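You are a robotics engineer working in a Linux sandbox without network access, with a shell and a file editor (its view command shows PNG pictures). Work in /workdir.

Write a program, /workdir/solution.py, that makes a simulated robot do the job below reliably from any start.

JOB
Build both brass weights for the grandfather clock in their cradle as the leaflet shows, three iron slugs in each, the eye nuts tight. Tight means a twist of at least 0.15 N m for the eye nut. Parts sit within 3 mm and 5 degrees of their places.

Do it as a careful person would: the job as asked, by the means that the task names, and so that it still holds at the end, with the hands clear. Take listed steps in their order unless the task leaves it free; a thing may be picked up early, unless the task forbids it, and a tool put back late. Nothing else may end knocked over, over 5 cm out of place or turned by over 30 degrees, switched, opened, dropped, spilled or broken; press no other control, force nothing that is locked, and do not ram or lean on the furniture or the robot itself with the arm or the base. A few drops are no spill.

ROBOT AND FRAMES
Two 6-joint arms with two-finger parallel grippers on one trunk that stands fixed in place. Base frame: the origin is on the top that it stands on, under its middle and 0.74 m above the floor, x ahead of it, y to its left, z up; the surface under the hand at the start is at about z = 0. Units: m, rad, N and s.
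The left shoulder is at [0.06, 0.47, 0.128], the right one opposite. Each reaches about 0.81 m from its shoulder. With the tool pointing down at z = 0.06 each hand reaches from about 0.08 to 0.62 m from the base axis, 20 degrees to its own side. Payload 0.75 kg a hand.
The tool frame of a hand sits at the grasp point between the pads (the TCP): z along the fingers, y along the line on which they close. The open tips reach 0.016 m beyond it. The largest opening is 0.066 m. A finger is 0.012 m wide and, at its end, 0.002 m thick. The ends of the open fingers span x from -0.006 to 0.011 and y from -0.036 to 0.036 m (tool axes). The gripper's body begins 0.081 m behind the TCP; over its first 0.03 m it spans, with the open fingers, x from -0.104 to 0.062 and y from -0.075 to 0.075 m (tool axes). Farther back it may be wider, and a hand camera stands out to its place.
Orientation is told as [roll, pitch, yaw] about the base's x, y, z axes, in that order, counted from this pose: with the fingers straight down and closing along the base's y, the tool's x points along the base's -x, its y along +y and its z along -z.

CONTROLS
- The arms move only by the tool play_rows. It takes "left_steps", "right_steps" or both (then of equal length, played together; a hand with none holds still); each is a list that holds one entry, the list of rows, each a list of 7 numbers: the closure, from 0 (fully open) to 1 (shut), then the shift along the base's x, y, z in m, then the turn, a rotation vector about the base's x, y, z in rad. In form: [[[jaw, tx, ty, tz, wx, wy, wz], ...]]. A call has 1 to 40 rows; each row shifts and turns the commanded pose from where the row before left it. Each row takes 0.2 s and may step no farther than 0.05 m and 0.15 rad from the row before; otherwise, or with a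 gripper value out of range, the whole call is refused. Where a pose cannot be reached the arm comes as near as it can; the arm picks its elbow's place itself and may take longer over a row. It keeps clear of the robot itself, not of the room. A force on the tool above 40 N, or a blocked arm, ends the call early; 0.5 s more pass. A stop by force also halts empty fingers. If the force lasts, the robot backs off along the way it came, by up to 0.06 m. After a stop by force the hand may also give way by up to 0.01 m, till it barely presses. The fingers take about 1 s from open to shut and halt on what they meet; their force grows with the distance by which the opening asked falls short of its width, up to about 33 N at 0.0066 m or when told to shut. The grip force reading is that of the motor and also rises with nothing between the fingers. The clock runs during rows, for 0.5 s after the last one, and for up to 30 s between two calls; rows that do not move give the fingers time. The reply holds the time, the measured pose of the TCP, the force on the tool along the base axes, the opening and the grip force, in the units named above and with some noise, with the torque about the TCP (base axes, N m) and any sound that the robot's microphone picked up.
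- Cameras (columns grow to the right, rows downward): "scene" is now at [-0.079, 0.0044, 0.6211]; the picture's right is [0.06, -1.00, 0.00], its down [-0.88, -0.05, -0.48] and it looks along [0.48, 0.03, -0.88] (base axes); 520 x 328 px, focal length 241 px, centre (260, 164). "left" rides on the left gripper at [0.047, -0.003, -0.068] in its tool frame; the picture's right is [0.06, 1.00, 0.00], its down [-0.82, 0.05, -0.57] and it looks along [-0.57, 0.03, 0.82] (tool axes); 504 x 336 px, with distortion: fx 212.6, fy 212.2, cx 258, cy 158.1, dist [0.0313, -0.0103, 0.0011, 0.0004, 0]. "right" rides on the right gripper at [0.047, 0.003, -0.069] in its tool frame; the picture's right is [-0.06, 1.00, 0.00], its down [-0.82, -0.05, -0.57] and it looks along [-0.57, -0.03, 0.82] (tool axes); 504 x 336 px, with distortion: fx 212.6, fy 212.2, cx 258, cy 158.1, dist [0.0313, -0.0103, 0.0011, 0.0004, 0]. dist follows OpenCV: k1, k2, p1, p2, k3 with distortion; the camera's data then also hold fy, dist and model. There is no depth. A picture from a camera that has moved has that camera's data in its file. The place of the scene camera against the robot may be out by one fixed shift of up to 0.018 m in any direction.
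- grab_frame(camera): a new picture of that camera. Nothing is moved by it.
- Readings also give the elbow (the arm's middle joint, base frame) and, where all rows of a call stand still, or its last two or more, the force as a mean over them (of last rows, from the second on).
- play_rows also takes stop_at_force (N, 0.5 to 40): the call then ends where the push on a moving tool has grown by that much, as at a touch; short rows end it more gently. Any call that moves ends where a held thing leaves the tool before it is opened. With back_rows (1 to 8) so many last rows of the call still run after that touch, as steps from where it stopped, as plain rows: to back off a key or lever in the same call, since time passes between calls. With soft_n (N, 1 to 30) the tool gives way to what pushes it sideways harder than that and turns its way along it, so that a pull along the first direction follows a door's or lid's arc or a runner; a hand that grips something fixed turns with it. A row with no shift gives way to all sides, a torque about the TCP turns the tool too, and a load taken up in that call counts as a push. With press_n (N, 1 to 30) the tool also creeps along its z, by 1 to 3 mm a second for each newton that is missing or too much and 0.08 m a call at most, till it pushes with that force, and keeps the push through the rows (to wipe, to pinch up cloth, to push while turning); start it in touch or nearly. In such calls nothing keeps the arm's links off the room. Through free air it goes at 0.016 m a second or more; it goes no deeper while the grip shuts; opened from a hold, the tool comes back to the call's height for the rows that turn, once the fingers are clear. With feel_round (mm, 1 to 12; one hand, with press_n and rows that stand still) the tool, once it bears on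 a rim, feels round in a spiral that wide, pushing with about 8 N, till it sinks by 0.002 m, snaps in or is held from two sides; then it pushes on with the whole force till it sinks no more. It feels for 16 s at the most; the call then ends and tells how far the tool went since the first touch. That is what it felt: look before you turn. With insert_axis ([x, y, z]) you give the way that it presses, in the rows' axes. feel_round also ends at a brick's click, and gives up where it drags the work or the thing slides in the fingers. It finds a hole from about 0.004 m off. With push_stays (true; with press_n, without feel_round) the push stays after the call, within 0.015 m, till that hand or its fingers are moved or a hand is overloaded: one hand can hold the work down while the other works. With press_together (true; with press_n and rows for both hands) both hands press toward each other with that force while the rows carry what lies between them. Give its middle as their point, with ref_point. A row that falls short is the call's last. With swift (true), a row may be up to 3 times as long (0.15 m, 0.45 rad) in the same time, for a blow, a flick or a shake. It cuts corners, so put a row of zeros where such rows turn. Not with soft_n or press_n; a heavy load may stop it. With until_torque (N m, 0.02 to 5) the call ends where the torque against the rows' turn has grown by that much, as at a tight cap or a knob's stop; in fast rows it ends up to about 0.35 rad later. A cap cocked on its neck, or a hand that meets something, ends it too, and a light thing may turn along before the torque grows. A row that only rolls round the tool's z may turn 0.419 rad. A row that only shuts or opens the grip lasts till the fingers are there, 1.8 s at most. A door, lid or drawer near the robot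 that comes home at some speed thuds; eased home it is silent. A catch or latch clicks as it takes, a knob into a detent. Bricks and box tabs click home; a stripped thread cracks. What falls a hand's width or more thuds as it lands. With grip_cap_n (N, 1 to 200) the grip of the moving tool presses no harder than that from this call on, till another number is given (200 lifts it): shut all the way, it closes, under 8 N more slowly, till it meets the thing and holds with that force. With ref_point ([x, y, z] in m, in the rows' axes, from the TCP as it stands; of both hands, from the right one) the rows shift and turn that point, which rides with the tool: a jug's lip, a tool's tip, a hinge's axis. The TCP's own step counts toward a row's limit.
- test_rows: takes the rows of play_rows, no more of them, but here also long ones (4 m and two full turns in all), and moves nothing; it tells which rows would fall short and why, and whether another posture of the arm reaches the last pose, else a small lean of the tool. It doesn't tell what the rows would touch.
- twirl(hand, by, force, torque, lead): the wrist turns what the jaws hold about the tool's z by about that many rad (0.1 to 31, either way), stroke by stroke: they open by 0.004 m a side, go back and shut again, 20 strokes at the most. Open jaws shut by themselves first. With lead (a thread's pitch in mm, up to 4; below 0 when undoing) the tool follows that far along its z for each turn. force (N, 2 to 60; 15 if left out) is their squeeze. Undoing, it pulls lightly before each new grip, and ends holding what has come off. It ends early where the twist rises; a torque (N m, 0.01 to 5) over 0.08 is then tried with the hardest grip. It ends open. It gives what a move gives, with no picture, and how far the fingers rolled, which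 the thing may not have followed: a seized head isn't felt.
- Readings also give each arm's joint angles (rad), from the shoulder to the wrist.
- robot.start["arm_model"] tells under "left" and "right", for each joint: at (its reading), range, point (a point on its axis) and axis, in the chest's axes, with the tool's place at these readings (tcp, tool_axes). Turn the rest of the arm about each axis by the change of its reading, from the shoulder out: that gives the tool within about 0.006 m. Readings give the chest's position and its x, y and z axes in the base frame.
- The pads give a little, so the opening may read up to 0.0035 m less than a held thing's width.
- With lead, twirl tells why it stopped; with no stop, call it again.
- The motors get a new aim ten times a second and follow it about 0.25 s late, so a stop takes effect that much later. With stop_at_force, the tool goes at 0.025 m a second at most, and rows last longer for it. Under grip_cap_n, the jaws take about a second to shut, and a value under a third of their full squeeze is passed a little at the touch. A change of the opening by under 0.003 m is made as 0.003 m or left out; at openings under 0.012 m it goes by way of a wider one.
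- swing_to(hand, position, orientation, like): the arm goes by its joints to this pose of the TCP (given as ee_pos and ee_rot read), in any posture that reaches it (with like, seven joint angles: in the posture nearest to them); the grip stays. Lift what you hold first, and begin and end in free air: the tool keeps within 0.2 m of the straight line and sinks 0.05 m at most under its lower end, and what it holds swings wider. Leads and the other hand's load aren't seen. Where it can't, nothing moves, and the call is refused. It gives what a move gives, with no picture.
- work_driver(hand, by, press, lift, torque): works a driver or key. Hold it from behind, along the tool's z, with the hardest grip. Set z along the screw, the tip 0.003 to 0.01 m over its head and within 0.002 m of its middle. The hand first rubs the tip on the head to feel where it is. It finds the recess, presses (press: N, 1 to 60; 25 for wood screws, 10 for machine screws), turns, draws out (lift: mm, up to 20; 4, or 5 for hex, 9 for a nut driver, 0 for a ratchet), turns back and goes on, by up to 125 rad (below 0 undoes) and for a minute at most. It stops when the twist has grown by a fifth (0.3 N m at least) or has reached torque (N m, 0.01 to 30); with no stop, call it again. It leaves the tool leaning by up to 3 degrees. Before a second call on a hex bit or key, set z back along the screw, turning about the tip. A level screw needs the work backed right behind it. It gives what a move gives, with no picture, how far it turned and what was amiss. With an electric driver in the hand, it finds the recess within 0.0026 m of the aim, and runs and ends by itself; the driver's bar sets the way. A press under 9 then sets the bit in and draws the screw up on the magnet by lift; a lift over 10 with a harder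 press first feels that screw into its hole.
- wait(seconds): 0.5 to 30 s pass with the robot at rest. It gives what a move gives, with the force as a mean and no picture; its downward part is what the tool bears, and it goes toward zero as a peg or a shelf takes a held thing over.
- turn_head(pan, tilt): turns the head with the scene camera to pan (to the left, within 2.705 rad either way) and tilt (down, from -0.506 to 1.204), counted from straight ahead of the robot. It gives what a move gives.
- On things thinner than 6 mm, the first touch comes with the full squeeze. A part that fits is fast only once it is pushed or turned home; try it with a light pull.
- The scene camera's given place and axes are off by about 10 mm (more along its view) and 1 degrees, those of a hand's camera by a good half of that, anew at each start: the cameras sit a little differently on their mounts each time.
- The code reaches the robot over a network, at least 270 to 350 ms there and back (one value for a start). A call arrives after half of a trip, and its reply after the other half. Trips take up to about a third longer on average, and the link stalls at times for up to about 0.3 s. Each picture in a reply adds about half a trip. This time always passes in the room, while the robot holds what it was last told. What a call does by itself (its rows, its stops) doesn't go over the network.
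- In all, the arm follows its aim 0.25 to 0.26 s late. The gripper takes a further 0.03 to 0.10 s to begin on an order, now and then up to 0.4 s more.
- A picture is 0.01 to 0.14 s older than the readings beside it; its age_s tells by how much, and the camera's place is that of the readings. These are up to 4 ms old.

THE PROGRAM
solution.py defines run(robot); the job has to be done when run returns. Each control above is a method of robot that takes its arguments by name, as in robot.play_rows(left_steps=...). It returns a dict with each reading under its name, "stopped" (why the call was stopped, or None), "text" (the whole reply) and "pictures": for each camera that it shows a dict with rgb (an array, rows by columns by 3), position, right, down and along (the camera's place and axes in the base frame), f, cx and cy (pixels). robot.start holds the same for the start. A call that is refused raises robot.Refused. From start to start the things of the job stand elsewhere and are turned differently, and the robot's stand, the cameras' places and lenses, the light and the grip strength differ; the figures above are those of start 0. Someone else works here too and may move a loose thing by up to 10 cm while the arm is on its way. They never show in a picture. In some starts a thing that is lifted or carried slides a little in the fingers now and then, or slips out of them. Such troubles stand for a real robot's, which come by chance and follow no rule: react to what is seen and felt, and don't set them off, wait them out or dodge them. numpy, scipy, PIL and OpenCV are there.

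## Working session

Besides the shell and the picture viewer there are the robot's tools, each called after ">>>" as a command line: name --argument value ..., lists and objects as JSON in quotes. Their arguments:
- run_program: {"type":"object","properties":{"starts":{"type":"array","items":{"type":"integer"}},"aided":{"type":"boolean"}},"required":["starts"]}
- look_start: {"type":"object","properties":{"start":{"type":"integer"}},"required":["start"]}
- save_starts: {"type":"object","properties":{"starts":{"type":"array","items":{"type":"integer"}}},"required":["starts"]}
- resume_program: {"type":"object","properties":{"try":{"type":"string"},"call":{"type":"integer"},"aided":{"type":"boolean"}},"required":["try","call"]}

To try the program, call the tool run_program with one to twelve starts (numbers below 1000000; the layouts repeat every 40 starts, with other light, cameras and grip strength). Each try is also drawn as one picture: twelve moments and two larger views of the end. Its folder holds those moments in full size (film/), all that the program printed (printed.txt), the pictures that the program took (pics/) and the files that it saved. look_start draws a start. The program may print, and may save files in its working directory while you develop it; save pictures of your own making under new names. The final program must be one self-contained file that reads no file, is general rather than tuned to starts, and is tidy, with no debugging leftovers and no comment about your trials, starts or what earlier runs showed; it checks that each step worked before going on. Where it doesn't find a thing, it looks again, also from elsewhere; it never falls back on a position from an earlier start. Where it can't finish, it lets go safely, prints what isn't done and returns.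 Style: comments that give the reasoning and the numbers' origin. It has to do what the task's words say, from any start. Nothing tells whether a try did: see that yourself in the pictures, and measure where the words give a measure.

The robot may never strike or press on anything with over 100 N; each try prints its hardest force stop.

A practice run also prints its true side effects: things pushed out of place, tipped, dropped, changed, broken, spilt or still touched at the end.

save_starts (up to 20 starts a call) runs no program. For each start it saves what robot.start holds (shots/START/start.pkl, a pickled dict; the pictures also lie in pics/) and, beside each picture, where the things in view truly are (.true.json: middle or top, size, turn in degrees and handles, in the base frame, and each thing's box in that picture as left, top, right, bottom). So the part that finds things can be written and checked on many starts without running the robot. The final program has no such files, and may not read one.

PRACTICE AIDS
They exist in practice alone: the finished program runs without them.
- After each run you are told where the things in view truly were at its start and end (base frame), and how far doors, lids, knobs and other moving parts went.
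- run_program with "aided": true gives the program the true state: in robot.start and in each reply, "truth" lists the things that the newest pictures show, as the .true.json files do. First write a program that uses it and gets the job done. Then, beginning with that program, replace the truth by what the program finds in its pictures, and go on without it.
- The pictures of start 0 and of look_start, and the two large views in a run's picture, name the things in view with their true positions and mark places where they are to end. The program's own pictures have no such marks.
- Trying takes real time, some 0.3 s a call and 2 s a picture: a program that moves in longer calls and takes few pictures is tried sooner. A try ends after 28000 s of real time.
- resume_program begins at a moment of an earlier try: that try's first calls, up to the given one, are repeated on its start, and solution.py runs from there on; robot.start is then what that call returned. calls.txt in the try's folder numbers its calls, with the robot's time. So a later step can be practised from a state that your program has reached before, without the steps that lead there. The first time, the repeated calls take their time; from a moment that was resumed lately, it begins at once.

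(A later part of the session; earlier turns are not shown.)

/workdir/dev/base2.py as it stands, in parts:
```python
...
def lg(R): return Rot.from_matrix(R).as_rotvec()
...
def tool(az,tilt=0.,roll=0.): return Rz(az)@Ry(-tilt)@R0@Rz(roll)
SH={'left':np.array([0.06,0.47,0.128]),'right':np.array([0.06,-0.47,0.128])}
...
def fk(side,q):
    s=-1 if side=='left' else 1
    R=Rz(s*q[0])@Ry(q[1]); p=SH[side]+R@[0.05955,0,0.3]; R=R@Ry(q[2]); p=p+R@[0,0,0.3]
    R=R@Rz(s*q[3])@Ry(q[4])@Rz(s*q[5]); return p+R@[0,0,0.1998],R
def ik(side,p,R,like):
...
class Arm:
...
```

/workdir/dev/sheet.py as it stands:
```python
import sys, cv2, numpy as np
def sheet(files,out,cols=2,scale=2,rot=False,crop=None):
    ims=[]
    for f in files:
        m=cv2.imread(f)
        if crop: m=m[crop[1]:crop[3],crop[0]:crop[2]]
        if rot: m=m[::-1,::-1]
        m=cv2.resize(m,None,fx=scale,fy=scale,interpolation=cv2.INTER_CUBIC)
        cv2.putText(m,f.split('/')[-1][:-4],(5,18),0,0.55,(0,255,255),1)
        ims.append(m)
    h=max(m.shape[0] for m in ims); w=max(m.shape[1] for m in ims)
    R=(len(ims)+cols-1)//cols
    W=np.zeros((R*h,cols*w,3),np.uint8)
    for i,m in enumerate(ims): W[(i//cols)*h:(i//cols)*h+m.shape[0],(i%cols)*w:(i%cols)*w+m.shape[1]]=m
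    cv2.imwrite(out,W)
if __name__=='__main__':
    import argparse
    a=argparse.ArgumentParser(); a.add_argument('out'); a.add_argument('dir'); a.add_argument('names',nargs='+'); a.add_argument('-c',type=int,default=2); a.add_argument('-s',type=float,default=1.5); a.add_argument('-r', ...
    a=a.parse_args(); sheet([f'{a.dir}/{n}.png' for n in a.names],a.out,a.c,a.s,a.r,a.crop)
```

```bash
cd /workdir; cut -c1-200 runs/007_start0/printed.txt | sed -n '12,112p' | sed 's/ q \[.*\]//; s/.size.: \[[^]]*\], //'; python3 dev/sheet.py pics/s.png runs/007_start0 sp_held sp_side sp_under sl_held sl_hi sl_side sl_under top_held top_hi top_side top_under sl_pre -c 3 -s 1.33 -r
```

```text
 l 27.6 p [337.7 453.5 212.1] z [-0.024  0.002 -1.   ] F [-1.5, 0.3, -3.2] T [-0.07, 0.0, -0.07] o 0.066 0.0  
 l 29.7 p [444.9 401.2 209.7] z [ 0.586 -0.102 -0.804] F [0.7, 1.2, 3.4] T [-0.06, 0.1, 0.0] o 0.066 0.2  
 l 31.3 p [452.  397.6 139.4] z [ 0.569 -0.11  -0.815] F [0.5, 0.8, 3.0] T [0.02, 0.09, -0.05] o 0.066 0.2  
 l 32.6 p [485.6 391.1 133.3] z [ 0.55  -0.099 -0.829] F [-5.4, 0.5, -0.5] T [0.0, -0.08, 0.05] o 0.066 0.1  
 l 33.9 p [494.  390.  139.2] z [ 0.56  -0.099 -0.822] F [-5.9, -0.3, -1.4] T [0.0, -0.13, 0.01] o 0.066 0.0  
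 l 35.2 p [495.5 389.3 140.2] z [ 0.565 -0.104 -0.818] F [3.0, -0.9, 0.8] T [0.0, 0.14, 0.03] o 0.066 0.1  
 l 36.5 p [492.6 390.6 138.8] z [ 0.563 -0.105 -0.82 ] F [6.2, -1.9, -0.7] T [0.01, 0.14, 0.04] o 0.066 0.0  
 l 37.9 p [492.  390.6 140.5] z [ 0.566 -0.105 -0.818] F [5.5, -1.7, -0.1] T [0.01, -0.02, 0.06] o 0.066 0.0  
  fine 4 [ 0.  -0.4  0.5] [-0.11 -0.1  -0.06]
 l 40.4 p [491.7 391.  140.4] z [ 0.565 -0.105 -0.819] F [4.0, -2.3, 0.1] T [-0.04, -0.04, 0.06] o 0.005 33.1  
{'name': 'weight spindle', 'centre': [0.492, 0.392, 0.087], 'yaw': 69.0, 'tilt': 1, 'foot_top_z': [0.0, 0.175]}
 l 42.9 p [465.6 394.1 289.8] z [ 0.548 -0.09  -0.832] F [-1.1, 0.6, -5.4] T [-0.02, -0.09, -0.05] o 0.005 33.2  
{'name': 'weight spindle', 'centre': [0.464, 0.395, 0.237], 'yaw': 69.0, 'tilt': 1, 'foot_top_z': [0.149, 0.325]}
 l 45.9 p [278.7 100.6 366.7] z [ 0.323 -0.638 -0.699] F [-2.9, 4.6, -6.9] T [0.07, 0.18, 0.01] o 0.005 33.2  
{'name': 'weight spindle', 'centre': [0.284, 0.085, 0.314], 'yaw': 16.0, 'tilt': 10, 'foot_top_z': [0.223, 0.406]}
 r 47.8 p [ 221.9 -204.3  267.6] z [ 0.177  0.614 -0.769] F [1.7, 3.3, 2.7] T [-0.1, 0.03, -0.04] o 0.066 0.1  
 r 50.1 p [274.8  20.4 231.7] z [ 0.169  0.795 -0.582] F [-3.1, -5.2, -0.6] T [-0.09, 0.1, 0.01] o 0.066 0.1  
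 r 52.8 p [ 218.8 -141.8  278.2] z [ 0.168  0.638 -0.751] F [2.3, 3.5, 3.1] T [0.09, -0.02, -0.01] o 0.066 0.0  
 l 57.1 p [284.2  93.8 379.2] z [ 0.452 -0.888  0.083] F [3.9, -4.4, 0.5] T [0.21, 0.11, 0.01] o 0.005 33.2  
{'name': 'weight spindle', 'centre': [0.29, 0.052, 0.341], 'yaw': 13.0, 'tilt': 40, 'foot_top_z': [0.252, 0.431]}
 r 59.3 p [329.5 -56.5 307.8] z [ 0.06   0.811 -0.582] F [-4.1, -3.9, -2.5] T [0.0, -0.04, -0.07] o 0.066 0.0  
 r 62.0 p [ 225.6 -199.7  277.3] z [ 0.181  0.632 -0.754] F [2.9, 2.2, 1.4] T [0.07, -0.06, 0.08] o 0.066 0.0  
 l 66.5 p [274.8 125.9 332.7] z [ 0.262 -0.521 -0.813] F [-3.5, 3.8, -7.3] T [-0.09, -0.05, 0.08] o 0.005 33.8  
{'name': 'weight spindle', 'centre': [0.269, 0.13, 0.28], 'yaw': 14.0, 'tilt': 19, 'foot_top_z': [0.186, 0.374]}
 l 69.5 p [465.8 386.3 300.4] z [ 0.56  -0.107 -0.822] F [6.2, -0.5, 2.4] T [-0.01, 0.04, -0.05] o 0.005 33.4  
 l 71.4 p [486.9 391.2 157.4] z [ 0.577 -0.104 -0.81 ] F [1.8, 0.1, 0.7] T [-0.02, 0.02, -0.01] o 0.005 32.7  
 l 72.7 p [488.9 391.6 145.7] z [ 0.563 -0.099 -0.82 ] F [-2.6, 0.8, -0.6] T [-0.01, 0.06, -0.03] o 0.005 33.3  
 l 74.1 p [490.4 392.1 147. ] z [ 0.559 -0.101 -0.823] F [-5.3, -0.7, -4.0] T [-0.01, -0.12, 0.06] o 0.005 32.9  
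 l 75.4 p [492.1 391.3 149.2] z [ 0.56  -0.107 -0.821] F [-5.9, -0.1, -2.9] T [-0.02, -0.13, 0.08] o 0.005 33.3  
 l 76.7 p [492.1 392.  149.5] z [ 0.562 -0.104 -0.821] F [-5.7, 1.1, -3.5] T [-0.01, -0.06, 0.02] o 0.005 33.2  
 l 78.0 p [493.2 394.  150.4] z [ 0.564 -0.094 -0.82 ] F [-3.0, 0.2, -2.3] T [0.02, 0.01, -0.05] o 0.005 32.8  
  fine 4 [1.2 3.  0.4] [0.27 0.07 0.44]
{'name': 'weight spindle', 'centre': [0.479, 0.398, 0.1], 'yaw': 67.0, 'tilt': 19, 'foot_top_z': [0.006, 0.193]}
 l 79.6 p [496.9 391.1 142.4] z [ 0.581 -0.101 -0.808] F [0.9, 0.4, 1.3] T [0.07, 0.11, -0.09] o 0.005 33.5  
 l 81.3 p [497.2 389.2 141.8] z [ 0.583 -0.11  -0.805] F [2.5, -0.5, 2.1] T [0.05, 0.12, 0.06] o 0.066 0.0  
{'name': 'weight spindle', 'centre': [0.503, 0.38, 0.076], 'yaw': 68.0, 'tilt': 33, 'foot_top_z': [-0.012, 0.165]}
 l 82.8 p [444.1 401.5 197. ] z [ 0.564 -0.096 -0.82 ] F [6.3, -0.3, 0.5] T [-0.03, -0.06, -0.05] o 0.066 0.0  
 l 84.8 p [337.  300.9 244.7] z [ 0.379 -0.267 -0.886] F [-1.4, 0.6, -4.2] T [-0.04, -0.07, -0.06] o 0.066 0.0  
 l 87.7 p [359.8   1.3 249.7] z [ 0.31  -0.484 -0.819] F [-5.1, 7.2, -3.4] T [0.07, 0.05, -0.09] o 0.066 0.0  
 l 89.6 p [382.1 -35.5  88.4] z [ 0.317 -0.49  -0.812] F [1.4, -1.3, 2.5] T [0.05, 0.08, -0.04] o 0.066 0.0  
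 l 91.0 p [381.5 -35.7  81.9] z [ 0.311 -0.486 -0.816] F [0.6, -1.8, 2.8] T [0.12, 0.03, -0.03] o 0.066 0.1  
 l 92.3 p [381.7 -32.6  78.8] z [ 0.304 -0.477 -0.825] F [-2.6, 3.2, 0.0] T [-0.05, -0.04, 0.01] o 0.066 0.0  
 l 93.7 p [382.9 -33.5  79.7] z [ 0.31  -0.481 -0.82 ] F [-0.7, 1.1, 1.4] T [0.06, 0.11, 0.02] o 0.066 0.1  
 l 95.0 p [382.7 -33.   79.4] z [ 0.307 -0.479 -0.823] F [-3.7, 4.3, -0.1] T [0.06, 0.06, 0.03] o 0.066 0.1  
 l 96.3 p [383.9 -34.5  82.8] z [ 0.309 -0.481 -0.82 ] F [-5.1, 6.2, 0.2] T [-0.07, -0.05, 0.07] o 0.066 0.0  
  fine 4 [ 0.9 -0.5  0.8] [0.09 0.07 0.04]
 l 97.6 p [385.6 -37.3  31.1] z [ 0.317 -0.496 -0.808] F [0.8, -2.0, 2.5] T [0.07, 0.06, -0.01] o 0.066 0.1  
 l 98.8 p [383.3 -32.8  21.5] z [ 0.314 -0.485 -0.816] F [2.1, -1.1, 2.2] T [0.06, 0.06, -0.03] o 0.066 0.1  
 l 100.1 p [382.3 -31.6  19.4] z [ 0.309 -0.479 -0.822] F [-4.5, 5.8, 3.1] T [-0.09, -0.03, -0.03] o 0.066 0.0  
 l 101.4 p [382.3 -31.8  19.5] z [ 0.309 -0.475 -0.824] F [-5.2, 7.6, 0.8] T [-0.08, 0.0, 0.01] o 0.066 0.0  
 l 102.6 p [382.3 -34.6  20.6] z [ 0.304 -0.483 -0.822] F [-3.1, 5.4, 0.8] T [0.1, 0.08, 0.03] o 0.066 0.1  
 l 103.9 p [382.1 -35.   20.7] z [ 0.304 -0.484 -0.82 ] F [-3.4, 3.7, 1.2] T [-0.02, -0.01, 0.07] o 0.066 0.1  
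  fine 4 [-0.9 -1.  -1.3] [ 0.01  0.22 -0.29]
 l 106.4 p [382.1 -36.1  21.1] z [ 0.311 -0.485 -0.817] F [-0.4, -0.3, 1.1] T [0.24, 0.08, 0.07] o 0.0481 32.9  
{'name': 'iron slug', 'centre': [0.384, -0.034, 0.021], 'yaw': -165.0, 'tilt': 0, 'foot_top_z': [0.0, 0.042]}
 l 109.2 p [380.4 -31.4  89.6] z [ 0.282 -0.441 -0.852] F [-0.3, -0.6, -10.8] T [-0.12, -0.04, 0.06] o 0.0481 33.0  
{'name': 'iron slug', 'centre': [0.381, -0.029, 0.09], 'yaw': -164.0, 'tilt': 2, 'foot_top_z': [0.068, 0.111]}
 l 111.8 p [312.1 -12.3 240.7] z [ 0.315 -0.485 -0.816] F [0.4, -0.5, -10.5] T [-0.1, 0.01, -0.05] o 0.0481 33.5  
 l 113.0 p [308.8  -8.1 243.3] z [ 0.322 -0.488 -0.811] F [6.7, -10.9, -2.2] T [0.07, 0.09, -0.06] o 0.0481 32.7  
 l 114.4 p [305.8  -6.4 237.1] z [ 0.311 -0.484 -0.818] F [5.3, -8.3, -2.8] T [0.14, 0.12, 0.07] o 0.0481 33.0  
 l 115.8 p [305.2  -6.3 235.2] z [ 0.313 -0.482 -0.819] F [3.8, -6.6, -4.0] T [-0.09, 0.07, 0.02] o 0.0481 32.4  
 l 117.1 p [303.1  -6.2 234.6] z [ 0.303 -0.482 -0.822] F [1.2, -3.8, -5.7] T [-0.11, 0.03, 0.05] o 0.0481 32.8  
 l 118.4 p [304.5  -6.  235.5] z [ 0.31  -0.484 -0.818] F [2.8, -2.8, -5.0] T [0.05, 0.11, -0.09] o 0.0481 32.5  
 l 119.7 p [304.5  -6.1 235.7] z [ 0.31  -0.483 -0.818] F [-1.1, 1.2, -7.2] T [-0.01, 0.09, -0.05] o 0.0481 32.4  
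  fine 5 [-1.   0.5  0.9] [ 0.01 -0.14 -0.19]
{'name': 'iron slug', 'centre': [0.304, -0.006, 0.235], 'yaw': -165.0, 'tilt': 2, 'foot_top_z': [0.213, 0.257]}
 l 120.8 p [306.3 -10.  233.1] z [ 0.313 -0.488 -0.815] F [-4.1, 8.3, -7.4] T [0.14, 0.15, -0.09] o 0.0481 32.9  
 l 122.2 p [305.8 -15.5 230.1] z [ 0.316 -0.484 -0.816] F [-4.7, 9.4, -8.9] T [-0.1, 0.03, -0.05] o 0.0481 33.3  
 l 123.5 p [304.1 -15.6 229.4] z [ 0.31  -0.483 -0.819] F [-4.8, 7.9, -8.8] T [-0.11, -0.03, 0.04] o 0.0481 33.0  
 l 124.8 p [304.  -15.9 229.6] z [ 0.309 -0.483 -0.819] F [-3.0, 5.7, -8.1] T [-0.09, 0.01, 0.08] o 0.0481 32.8  
 l 126.1 p [303.7 -16.4 229.7] z [ 0.304 -0.484 -0.82 ] F [-1.4, 1.7, -5.8] T [0.11, 0.07, 0.05] o 0.0481 32.7  
 l 127.4 p [305.  -16.5 229.9] z [ 0.312 -0.485 -0.817] F [0.6, -2.3, -3.2] T [0.08, 0.21, 0.01] o 0.0481 32.8  
 l 128.7 p [305.6 -16.2 229.5] z [ 0.311 -0.486 -0.817] F [1.0, -3.5, -2.3] T [-0.06, 0.02, 0.03] o 0.0481 32.5  
  fine 5 [ 0.5 -1.5  0.3] [-0.12 -0.21 -0.25]
{'name': 'iron slug', 'centre': [0.306, -0.016, 0.229], 'yaw': -165.0, 'tilt': 2, 'foot_top_z': [0.207, 0.251]}
 l 129.8 p [306.5  -3.3 210.7] z [ 0.302 -0.466 -0.831] F [5.5, -9.4, -2.4] T [0.1, 0.1, -0.06] o 0.0481 32.9  
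 l 131.2 p [306.4  -2.  221.3] z [ 0.311 -0.485 -0.817] F [5.8, -9.4, -1.8] T [0.09, 0.11, 0.05] o 0.0481 33.4  
 l 132.5 p [306.3  -1.5 221.1] z [ 0.312 -0.484 -0.818] F [2.7, -6.4, -4.7] T [-0.17, 0.0, 0.05] o 0.0481 32.9  
 l 133.8 p [305.8   0.2 220.3] z [ 0.309 -0.477 -0.823] F [2.0, -5.4, -5.8] T [-0.11, -0.02, 0.0] o 0.0481 32.9  
 l 135.1 p [306.3  -1.9 222. ] z [ 0.313 -0.487 -0.815] F [3.9, -7.2, -3.3] T [0.12, 0.11, -0.02] o 0.0481 32.6  
 l 136.5 p [306.1  -1.4 221.8] z [ 0.313 -0.484 -0.817] F [2.4, -2.9, -6.0] T [-0.14, -0.05, -0.08] o 0.0481 32.9  
 l 137.8 p [305.   -0.7 221.4] z [ 0.308 -0.483 -0.82 ] F [1.1, 0.0, -6.8] T [-0.11, -0.05, -0.01] o 0.0481 33.0  
  fine 5 [-0.6  1.4  0.8] [-0.04  0.14  0.  ]
{'name': 'iron slug', 'centre': [0.305, 0.0, 0.22], 'yaw': -165.0, 'tilt': 2, 'foot_top_z': [0.198, 0.242]}
 l 138.9 p [299.4  -3.3 222.5] z [ 0.305 -0.483 -0.821] F [-2.1, 4.5, -9.0] T [-0.08, -0.03, -0.04] o 0.0481 32.8  
 l 140.2 p [300.8  -4.1 225.6] z [ 0.317 -0.484 -0.815] F [-4.1, 8.2, -8.2] T [-0.09, 0.04, -0.04] o 0.0481 32.9  
 l 141.5 p [300.9  -5.9 225.1] z [ 0.316 -0.488 -0.814] F [-1.7, 5.7, -5.9] T [-0.01, 0.01, -0.04] o 0.0481 32.5  
 l 142.8 p [299.6  -5.4 219.8] z [ 0.304 -0.476 -0.825] F [-3.7, 8.7, -8.1] T [-0.11, -0.07, -0.04] o 0.0481 32.9  
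 l 144.2 p [298.8  -7.9 220.9] z [ 0.299 -0.488 -0.82 ] F [0.1, 0.4, -4.8] T [0.13, 0.1, 0.08] o 0.0481 32.6  
 l 145.4 p [302.2  -6.3 221.2] z [ 0.318 -0.48  -0.817] F [2.9, -3.7, -3.1] T [0.06, 0.07, -0.07] o 0.0481 32.7  
 l 146.8 p [300.7  -6.2 220.6] z [ 0.31  -0.481 -0.82 ] F [2.8, -4.5, -3.9] T [-0.07, -0.08, -0.06] o 0.0481 32.8  
  fine 5 [ 0.3 -1.  -1.5] [0.07 0.11 0.15]
{'name': 'iron slug', 'centre': [0.301, -0.006, 0.22], 'yaw': -164.0, 'tilt': 2, 'foot_top_z': [0.198, 0.242]}
 r 149.2 p [277.4 -64.7 212.2] z [ 0.293  0.749 -0.594] F [-2.8, -4.3, -0.6] T [-0.09, 0.05, 0.02] o 0.066 0.1  
 l 151.4 p [300.3  -5.1 277.2] z [ 0.307 -0.48  -0.822] F [-4.0, 5.7, -10.2] T [-0.08, -0.04, 0.07] o 0.0481 32.9  
 r 153.6 p [294.9 -40.  249.5] z [0.071 0.997 0.005] F [-3.8, -5.2, 0.1] T [-0.11, 0.09, -0.02] o 0.066 0.0  
{'name': 'iron slug', 'centre': [0.3, -0.005, 0.277], 'yaw': -164.0, 'tilt': 2, 'foot_top_z': [0.255, 0.298]}
 r 156.8 p [ 225.  -199.8  269.5] z [ 0.168  0.631 -0.758] F [0.5, -0.9, -3.0] T [0.07, -0.04, 0.06] o 0.066 0.1  
 l 158.3 p [380.7 -29.6 224.7] z [ 0.308 -0.482 -0.821] F [-6.8, 8.7, -7.9] T [0.11, 0.15, 0.02] o 0.0481 32.7  
 l 160.4 p [380.  -33.3  43.9] z [ 0.313 -0.503 -0.805] F [1.1, 0.0, -2.1] T [0.03, 0.12, 0.05] o 0.0481 33.2  
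 l 162.6 p [382.4 -31.3  21.2] z [ 0.316 -0.484 -0.816] F [2.3, -1.4, -1.6] T [-0.07, -0.04, 0.03] o 0.0481 32.4 stopped in row 1 (left hand): the force on the tool c
```

View /workdir/pics/s.png

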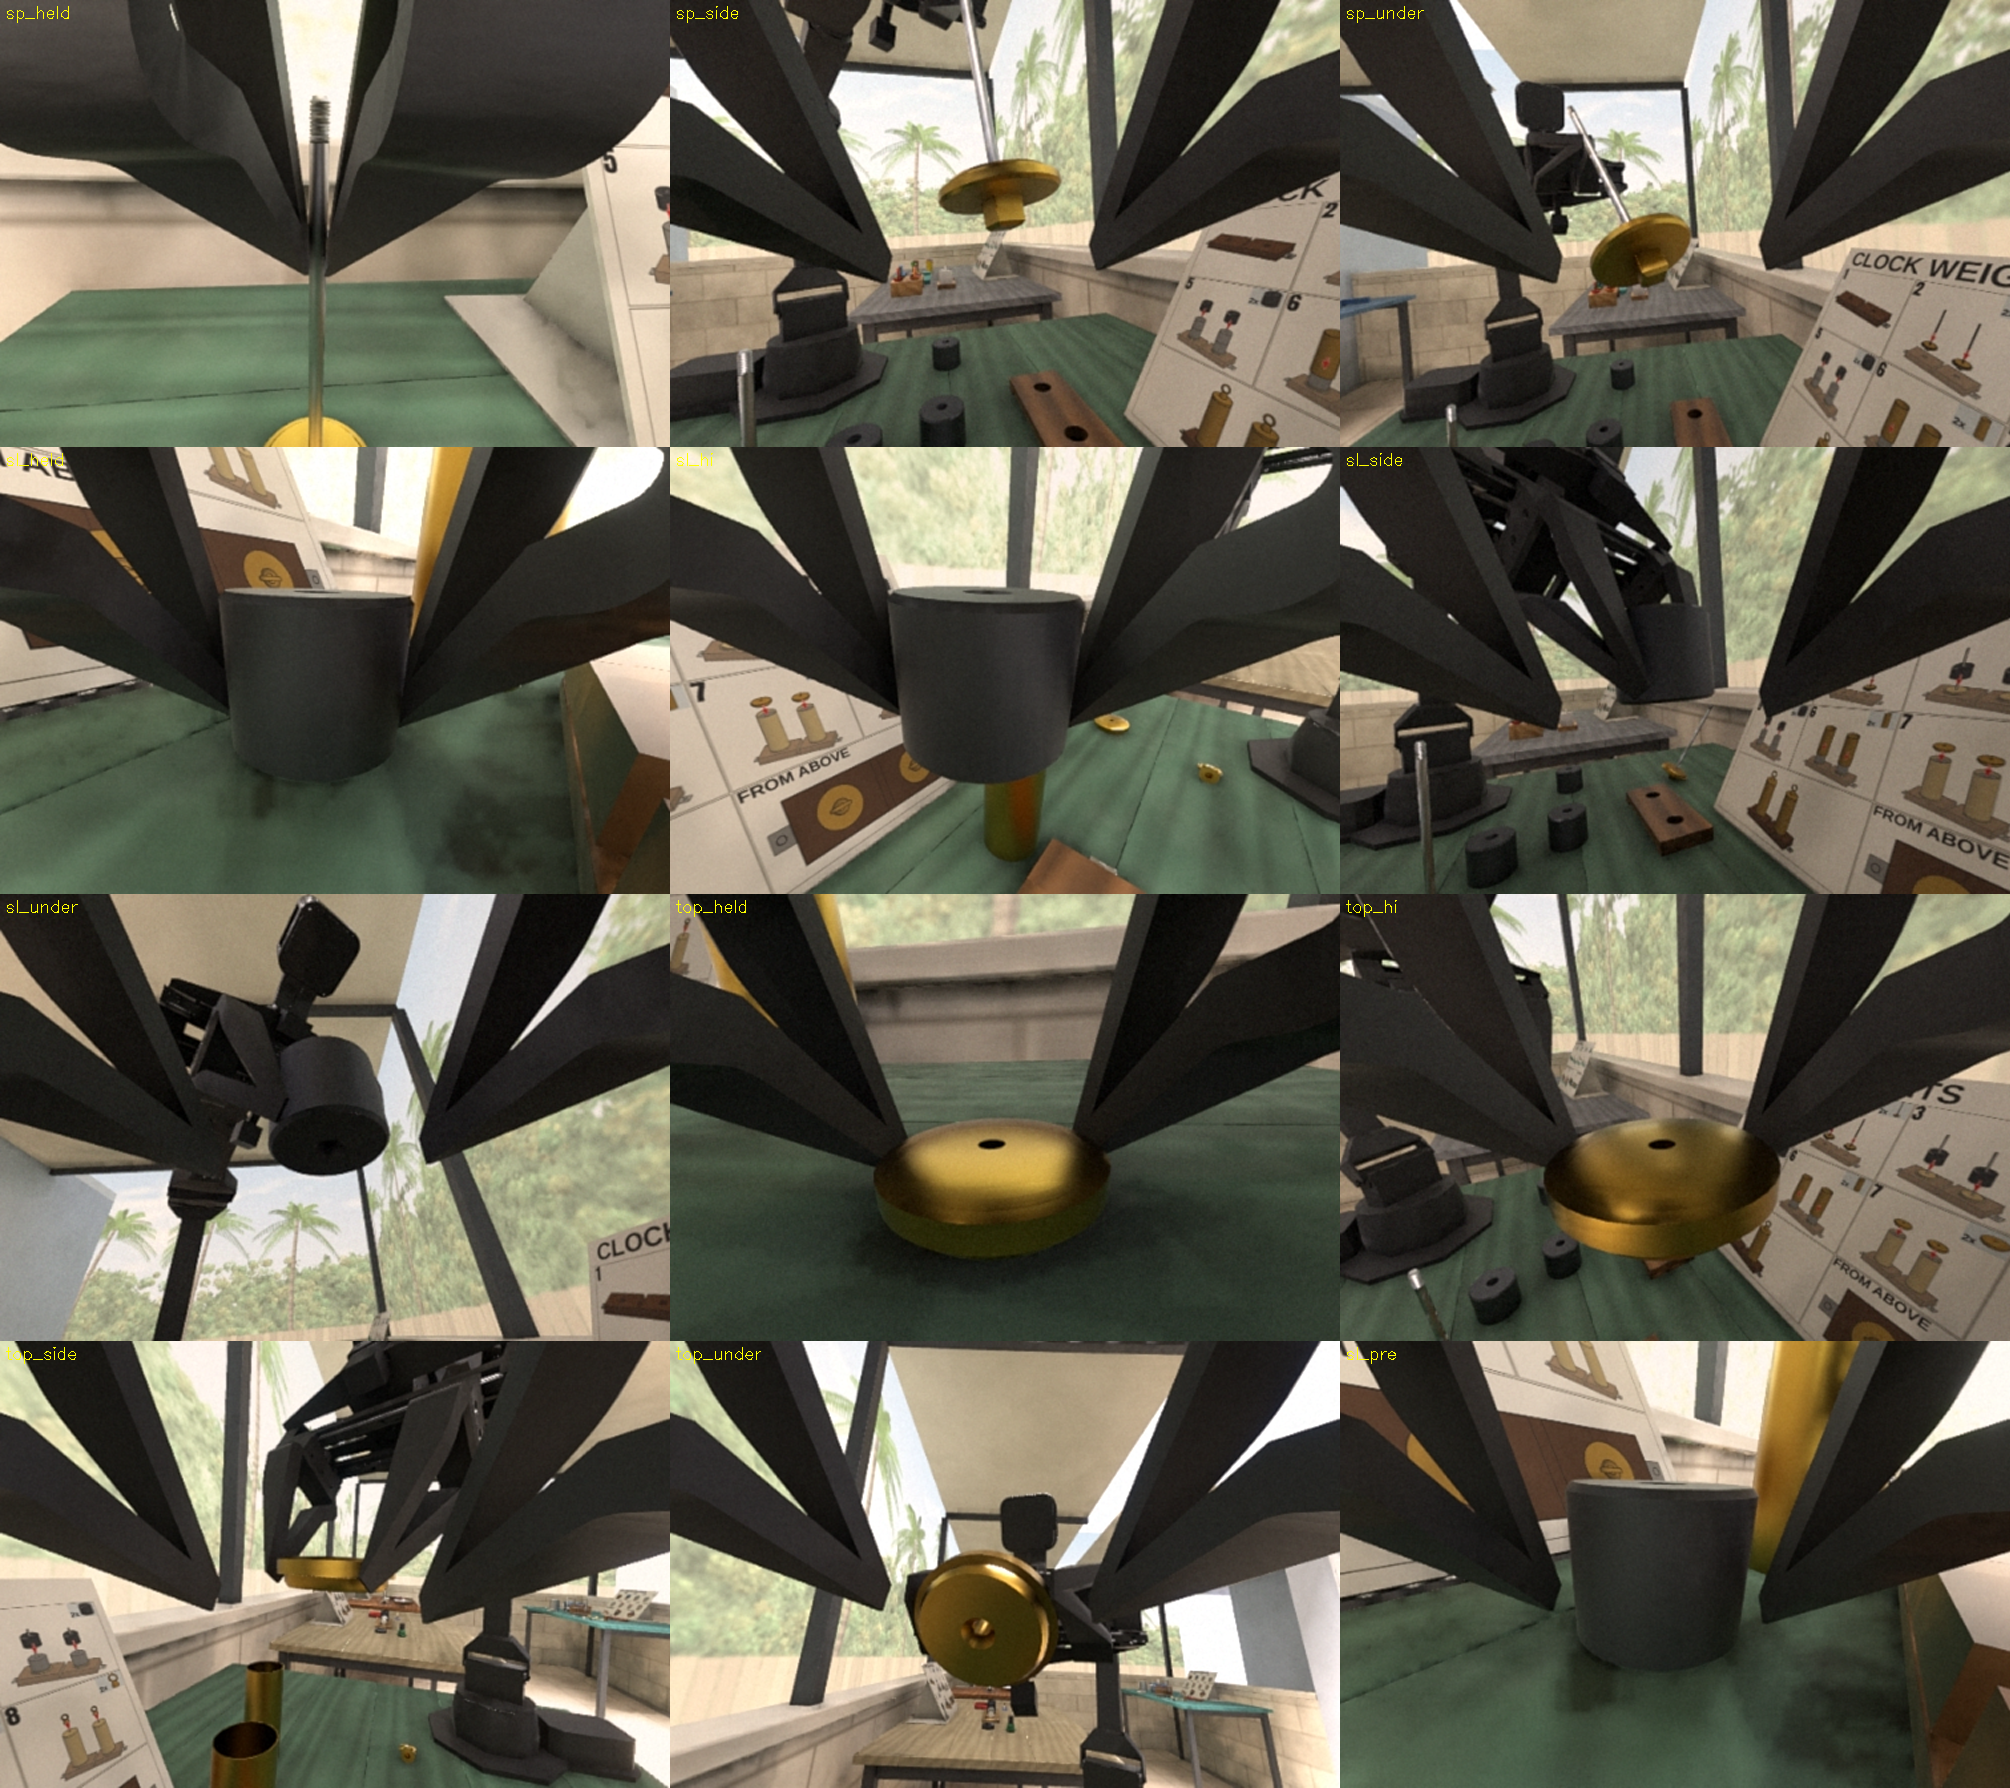

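```bash
cd /workdir; cat dev/base2.py > solution.py; cat >> solution.py <<'E'
def run(robot):
    rng=np.random.default_rng(0); out=[]
    for side in ('left','right'):
        A=Arm(robot,side); A.quiet=True; sg=1 if side=='left' else -1
        qc=A.q.copy()
        def cmd(qs,still,tag):
            nonlocal qc
            rows=[]
            for q in qs:
                p0,Ra=fk(side,qc); p1,Rb=fk(side,q); rows.append([A.jaw,*(p1-p0),*lg(Rb@Ra.T)]); qc=q
            A.rows(rows+[[A.jaw,0,0,0,0,0,0]]*still); l=A.last
            out.append((side,tag,qc.copy(),A.q,np.array(l[side+'_joint angles'])[IDX],np.r_[l[side+'_ft_force'],l[side+'_wrist_torque']],l['clock']))
        def to(q,tag,still=3):
            n=int(np.ceil(np.abs(q-qc).max()/0.06)); q0=qc.copy(); cmd([q0+(q-q0)*t for t in np.arange(1,n+1)/n],still,tag)
        q0=ik(side,np.array([0.3,0.08*sg,0.28]),tool(-0.9*sg,D(35)),qc)
        to(q0,'go')
        for d in [1]*6+[-1]*16+[1]*16: to(qc+d*0.005,'ramp')
        for i in range(4): cmd([qc],5,'wait')
        for i in range(25): to(q0+rng.normal(size=6)*0.04,'rand',3 if i%2 else 0); cmd([qc],3,'after') if i%2==0 else 0
        for i in range(25):
            az=rng.uniform(-1.0,0)*sg; r=rng.uniform(0.25,0.5)
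            to(ik(side,SH[side]+[r*np.cos(az),r*np.sin(az),rng.uniform(0.18,0.2)] if abs(az)>0.3 or r<0.4 else SH[side]+[0.35,0,0.2],tool(az+rng.uniform(-.6,.6),rng.uniform(0.45,0.7)),qc),'far')
        to(ik(side,np.array([0.3,0.45*sg,0.3]),tool(0,0),qc),'far')
    pickle.dump(out,open('fric.pkl','wb'))
E
```

```text
(no output)
```

>>> run_program --starts '[0,13]' --aided true

```text
start 0: the program ran to its end; ended at 480 s after 214 calls; force stops 0; side effects: none; picture: runs/008_start0/film.png
truly, at the start (base frame, m): weight spindle middle [0.492, 0.391, 0.087], turned 69.0 degrees; iron slug middle [0.175, 0.237, 0.021], turned 1.0 degrees; iron slug middle [0.268, 0.457, 0.021], turned -2.0 degrees; iron slug middle [0.162, 0.009, 0.021], turned 44.0 degrees; brass shell middle [0.364, -0.131, 0.069], turned -153.0 degrees; brass top middle [0.351, -0.426, 0.008], turned -176.0 degrees; weight spindle middle [0.16, 0.117, 0.087], turned -7.0 degrees; iron slug middle [-0.003, 0.132, 0.021], turned -162.0 degrees; iron slug middle [0.257, 0.262, 0.021], turned -21.0 degrees; iron slug middle [0.383, -0.034, 0.021], turned -165.0 degrees; brass shell middle [0.429, -0.305, 0.069], turned -112.0 degrees; brass top middle [0.103, -0.12, 0.008], turned 139.0 degrees; eye nut middle [0.208, -0.379, 0.006], turned -3.0 degrees; eye nut middle [0.193, -0.086, 0.006], turned -95.0 degrees; parts board middle [0.39, 0.26, 0.009], turned -90.0 degrees; leaflet middle [0.558, 0.031, 0.133], turned -91.0 degrees
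truly, at the end (base frame, m): weight spindle middle [0.492, 0.391, 0.087], turned 69.0 degrees; iron slug middle [0.175, 0.237, 0.021], turned 1.0 degrees; iron slug middle [0.268, 0.457, 0.021], turned -2.0 degrees; iron slug middle [0.162, 0.009, 0.021], turned 44.0 degrees; brass shell middle [0.364, -0.131, 0.069], turned -153.0 degrees; brass top middle [0.351, -0.426, 0.008], turned -176.0 degrees; weight spindle middle [0.16, 0.117, 0.087], turned -7.0 degrees; iron slug middle [-0.003, 0.132, 0.021], turned -162.0 degrees; iron slug middle [0.257, 0.262, 0.021], turned -21.0 degrees; iron slug middle [0.383, -0.034, 0.021], turned -165.0 degrees; brass shell middle [0.429, -0.305, 0.069], turned -112.0 degrees; brass top middle [0.103, -0.12, 0.008], turned 139.0 degrees; eye nut middle [0.208, -0.379, 0.006], turned -3.0 degrees; eye nut middle [0.193, -0.086, 0.006], turned -95.0 degrees; parts board middle [0.39, 0.26, 0.009], turned -90.0 degrees

start 13: the program ran to its end; ended at 475 s after 214 calls; force stops 0; side effects: none; picture: runs/008_start13/film.png
truly, at the start (base frame, m): weight spindle middle [0.312, 0.073, 0.087], turned 103.0 degrees; iron slug middle [0.099, 0.331, 0.021], turned 42.0 degrees; iron slug middle [0.211, 0.081, 0.021], turned 30.0 degrees; iron slug middle [0.177, -0.043, 0.021], turned -173.0 degrees; brass shell middle [0.381, -0.021, 0.069], turned 143.0 degrees; brass top middle [0.209, -0.32, 0.008], turned -150.0 degrees; weight spindle middle [0.137, 0.172, 0.087], turned 176.0 degrees; iron slug middle [0.274, 0.221, 0.021], turned -110.0 degrees; iron slug middle [0.494, 0.211, 0.021], turned 132.0 degrees; iron slug middle [0.394, 0.345, 0.021], turned 83.0 degrees; brass shell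 middle [0.358, -0.367, 0.069], turned 27.0 degrees; brass top middle [0.237, -0.448, 0.008], turned 126.0 degrees; eye nut middle [0.373, -0.284, 0.006], turned 158.0 degrees; eye nut middle [0.115, -0.349, 0.006], turned 19.0 degrees; parts board middle [0.39, 0.16, 0.009], turned -90.0 degrees; leaflet middle [0.561, -0.107, 0.133], turned -90.0 degrees
truly, at the end (base frame, m): weight spindle middle [0.312, 0.073, 0.087], turned 103.0 degrees; iron slug middle [0.099, 0.331, 0.021], turned 42.0 degrees; iron slug middle [0.211, 0.081, 0.021], turned 30.0 degrees; iron slug middle [0.177, -0.043, 0.021], turned -173.0 degrees; brass shell middle [0.381, -0.021, 0.069], turned 143.0 degrees; brass top middle [0.209, -0.32, 0.008], turned -150.0 degrees; weight spindle middle [0.137, 0.172, 0.087], turned 176.0 degrees; iron slug middle [0.274, 0.221, 0.021], turned -110.0 degrees; iron slug middle [0.494, 0.211, 0.021], turned 132.0 degrees; iron slug middle [0.394, 0.345, 0.021], turned 83.0 degrees; brass shell middle [0.358, -0.367, 0.069], turned 27.0 degrees; brass top middle [0.237, -0.448, 0.008], turned 126.0 degrees; eye nut middle [0.373, -0.284, 0.006], turned 158.0 degrees; eye nut middle [0.115, -0.349, 0.006], turned 19.0 degrees; parts board middle [0.39, 0.16, 0.009], turned -90.0 degrees
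```

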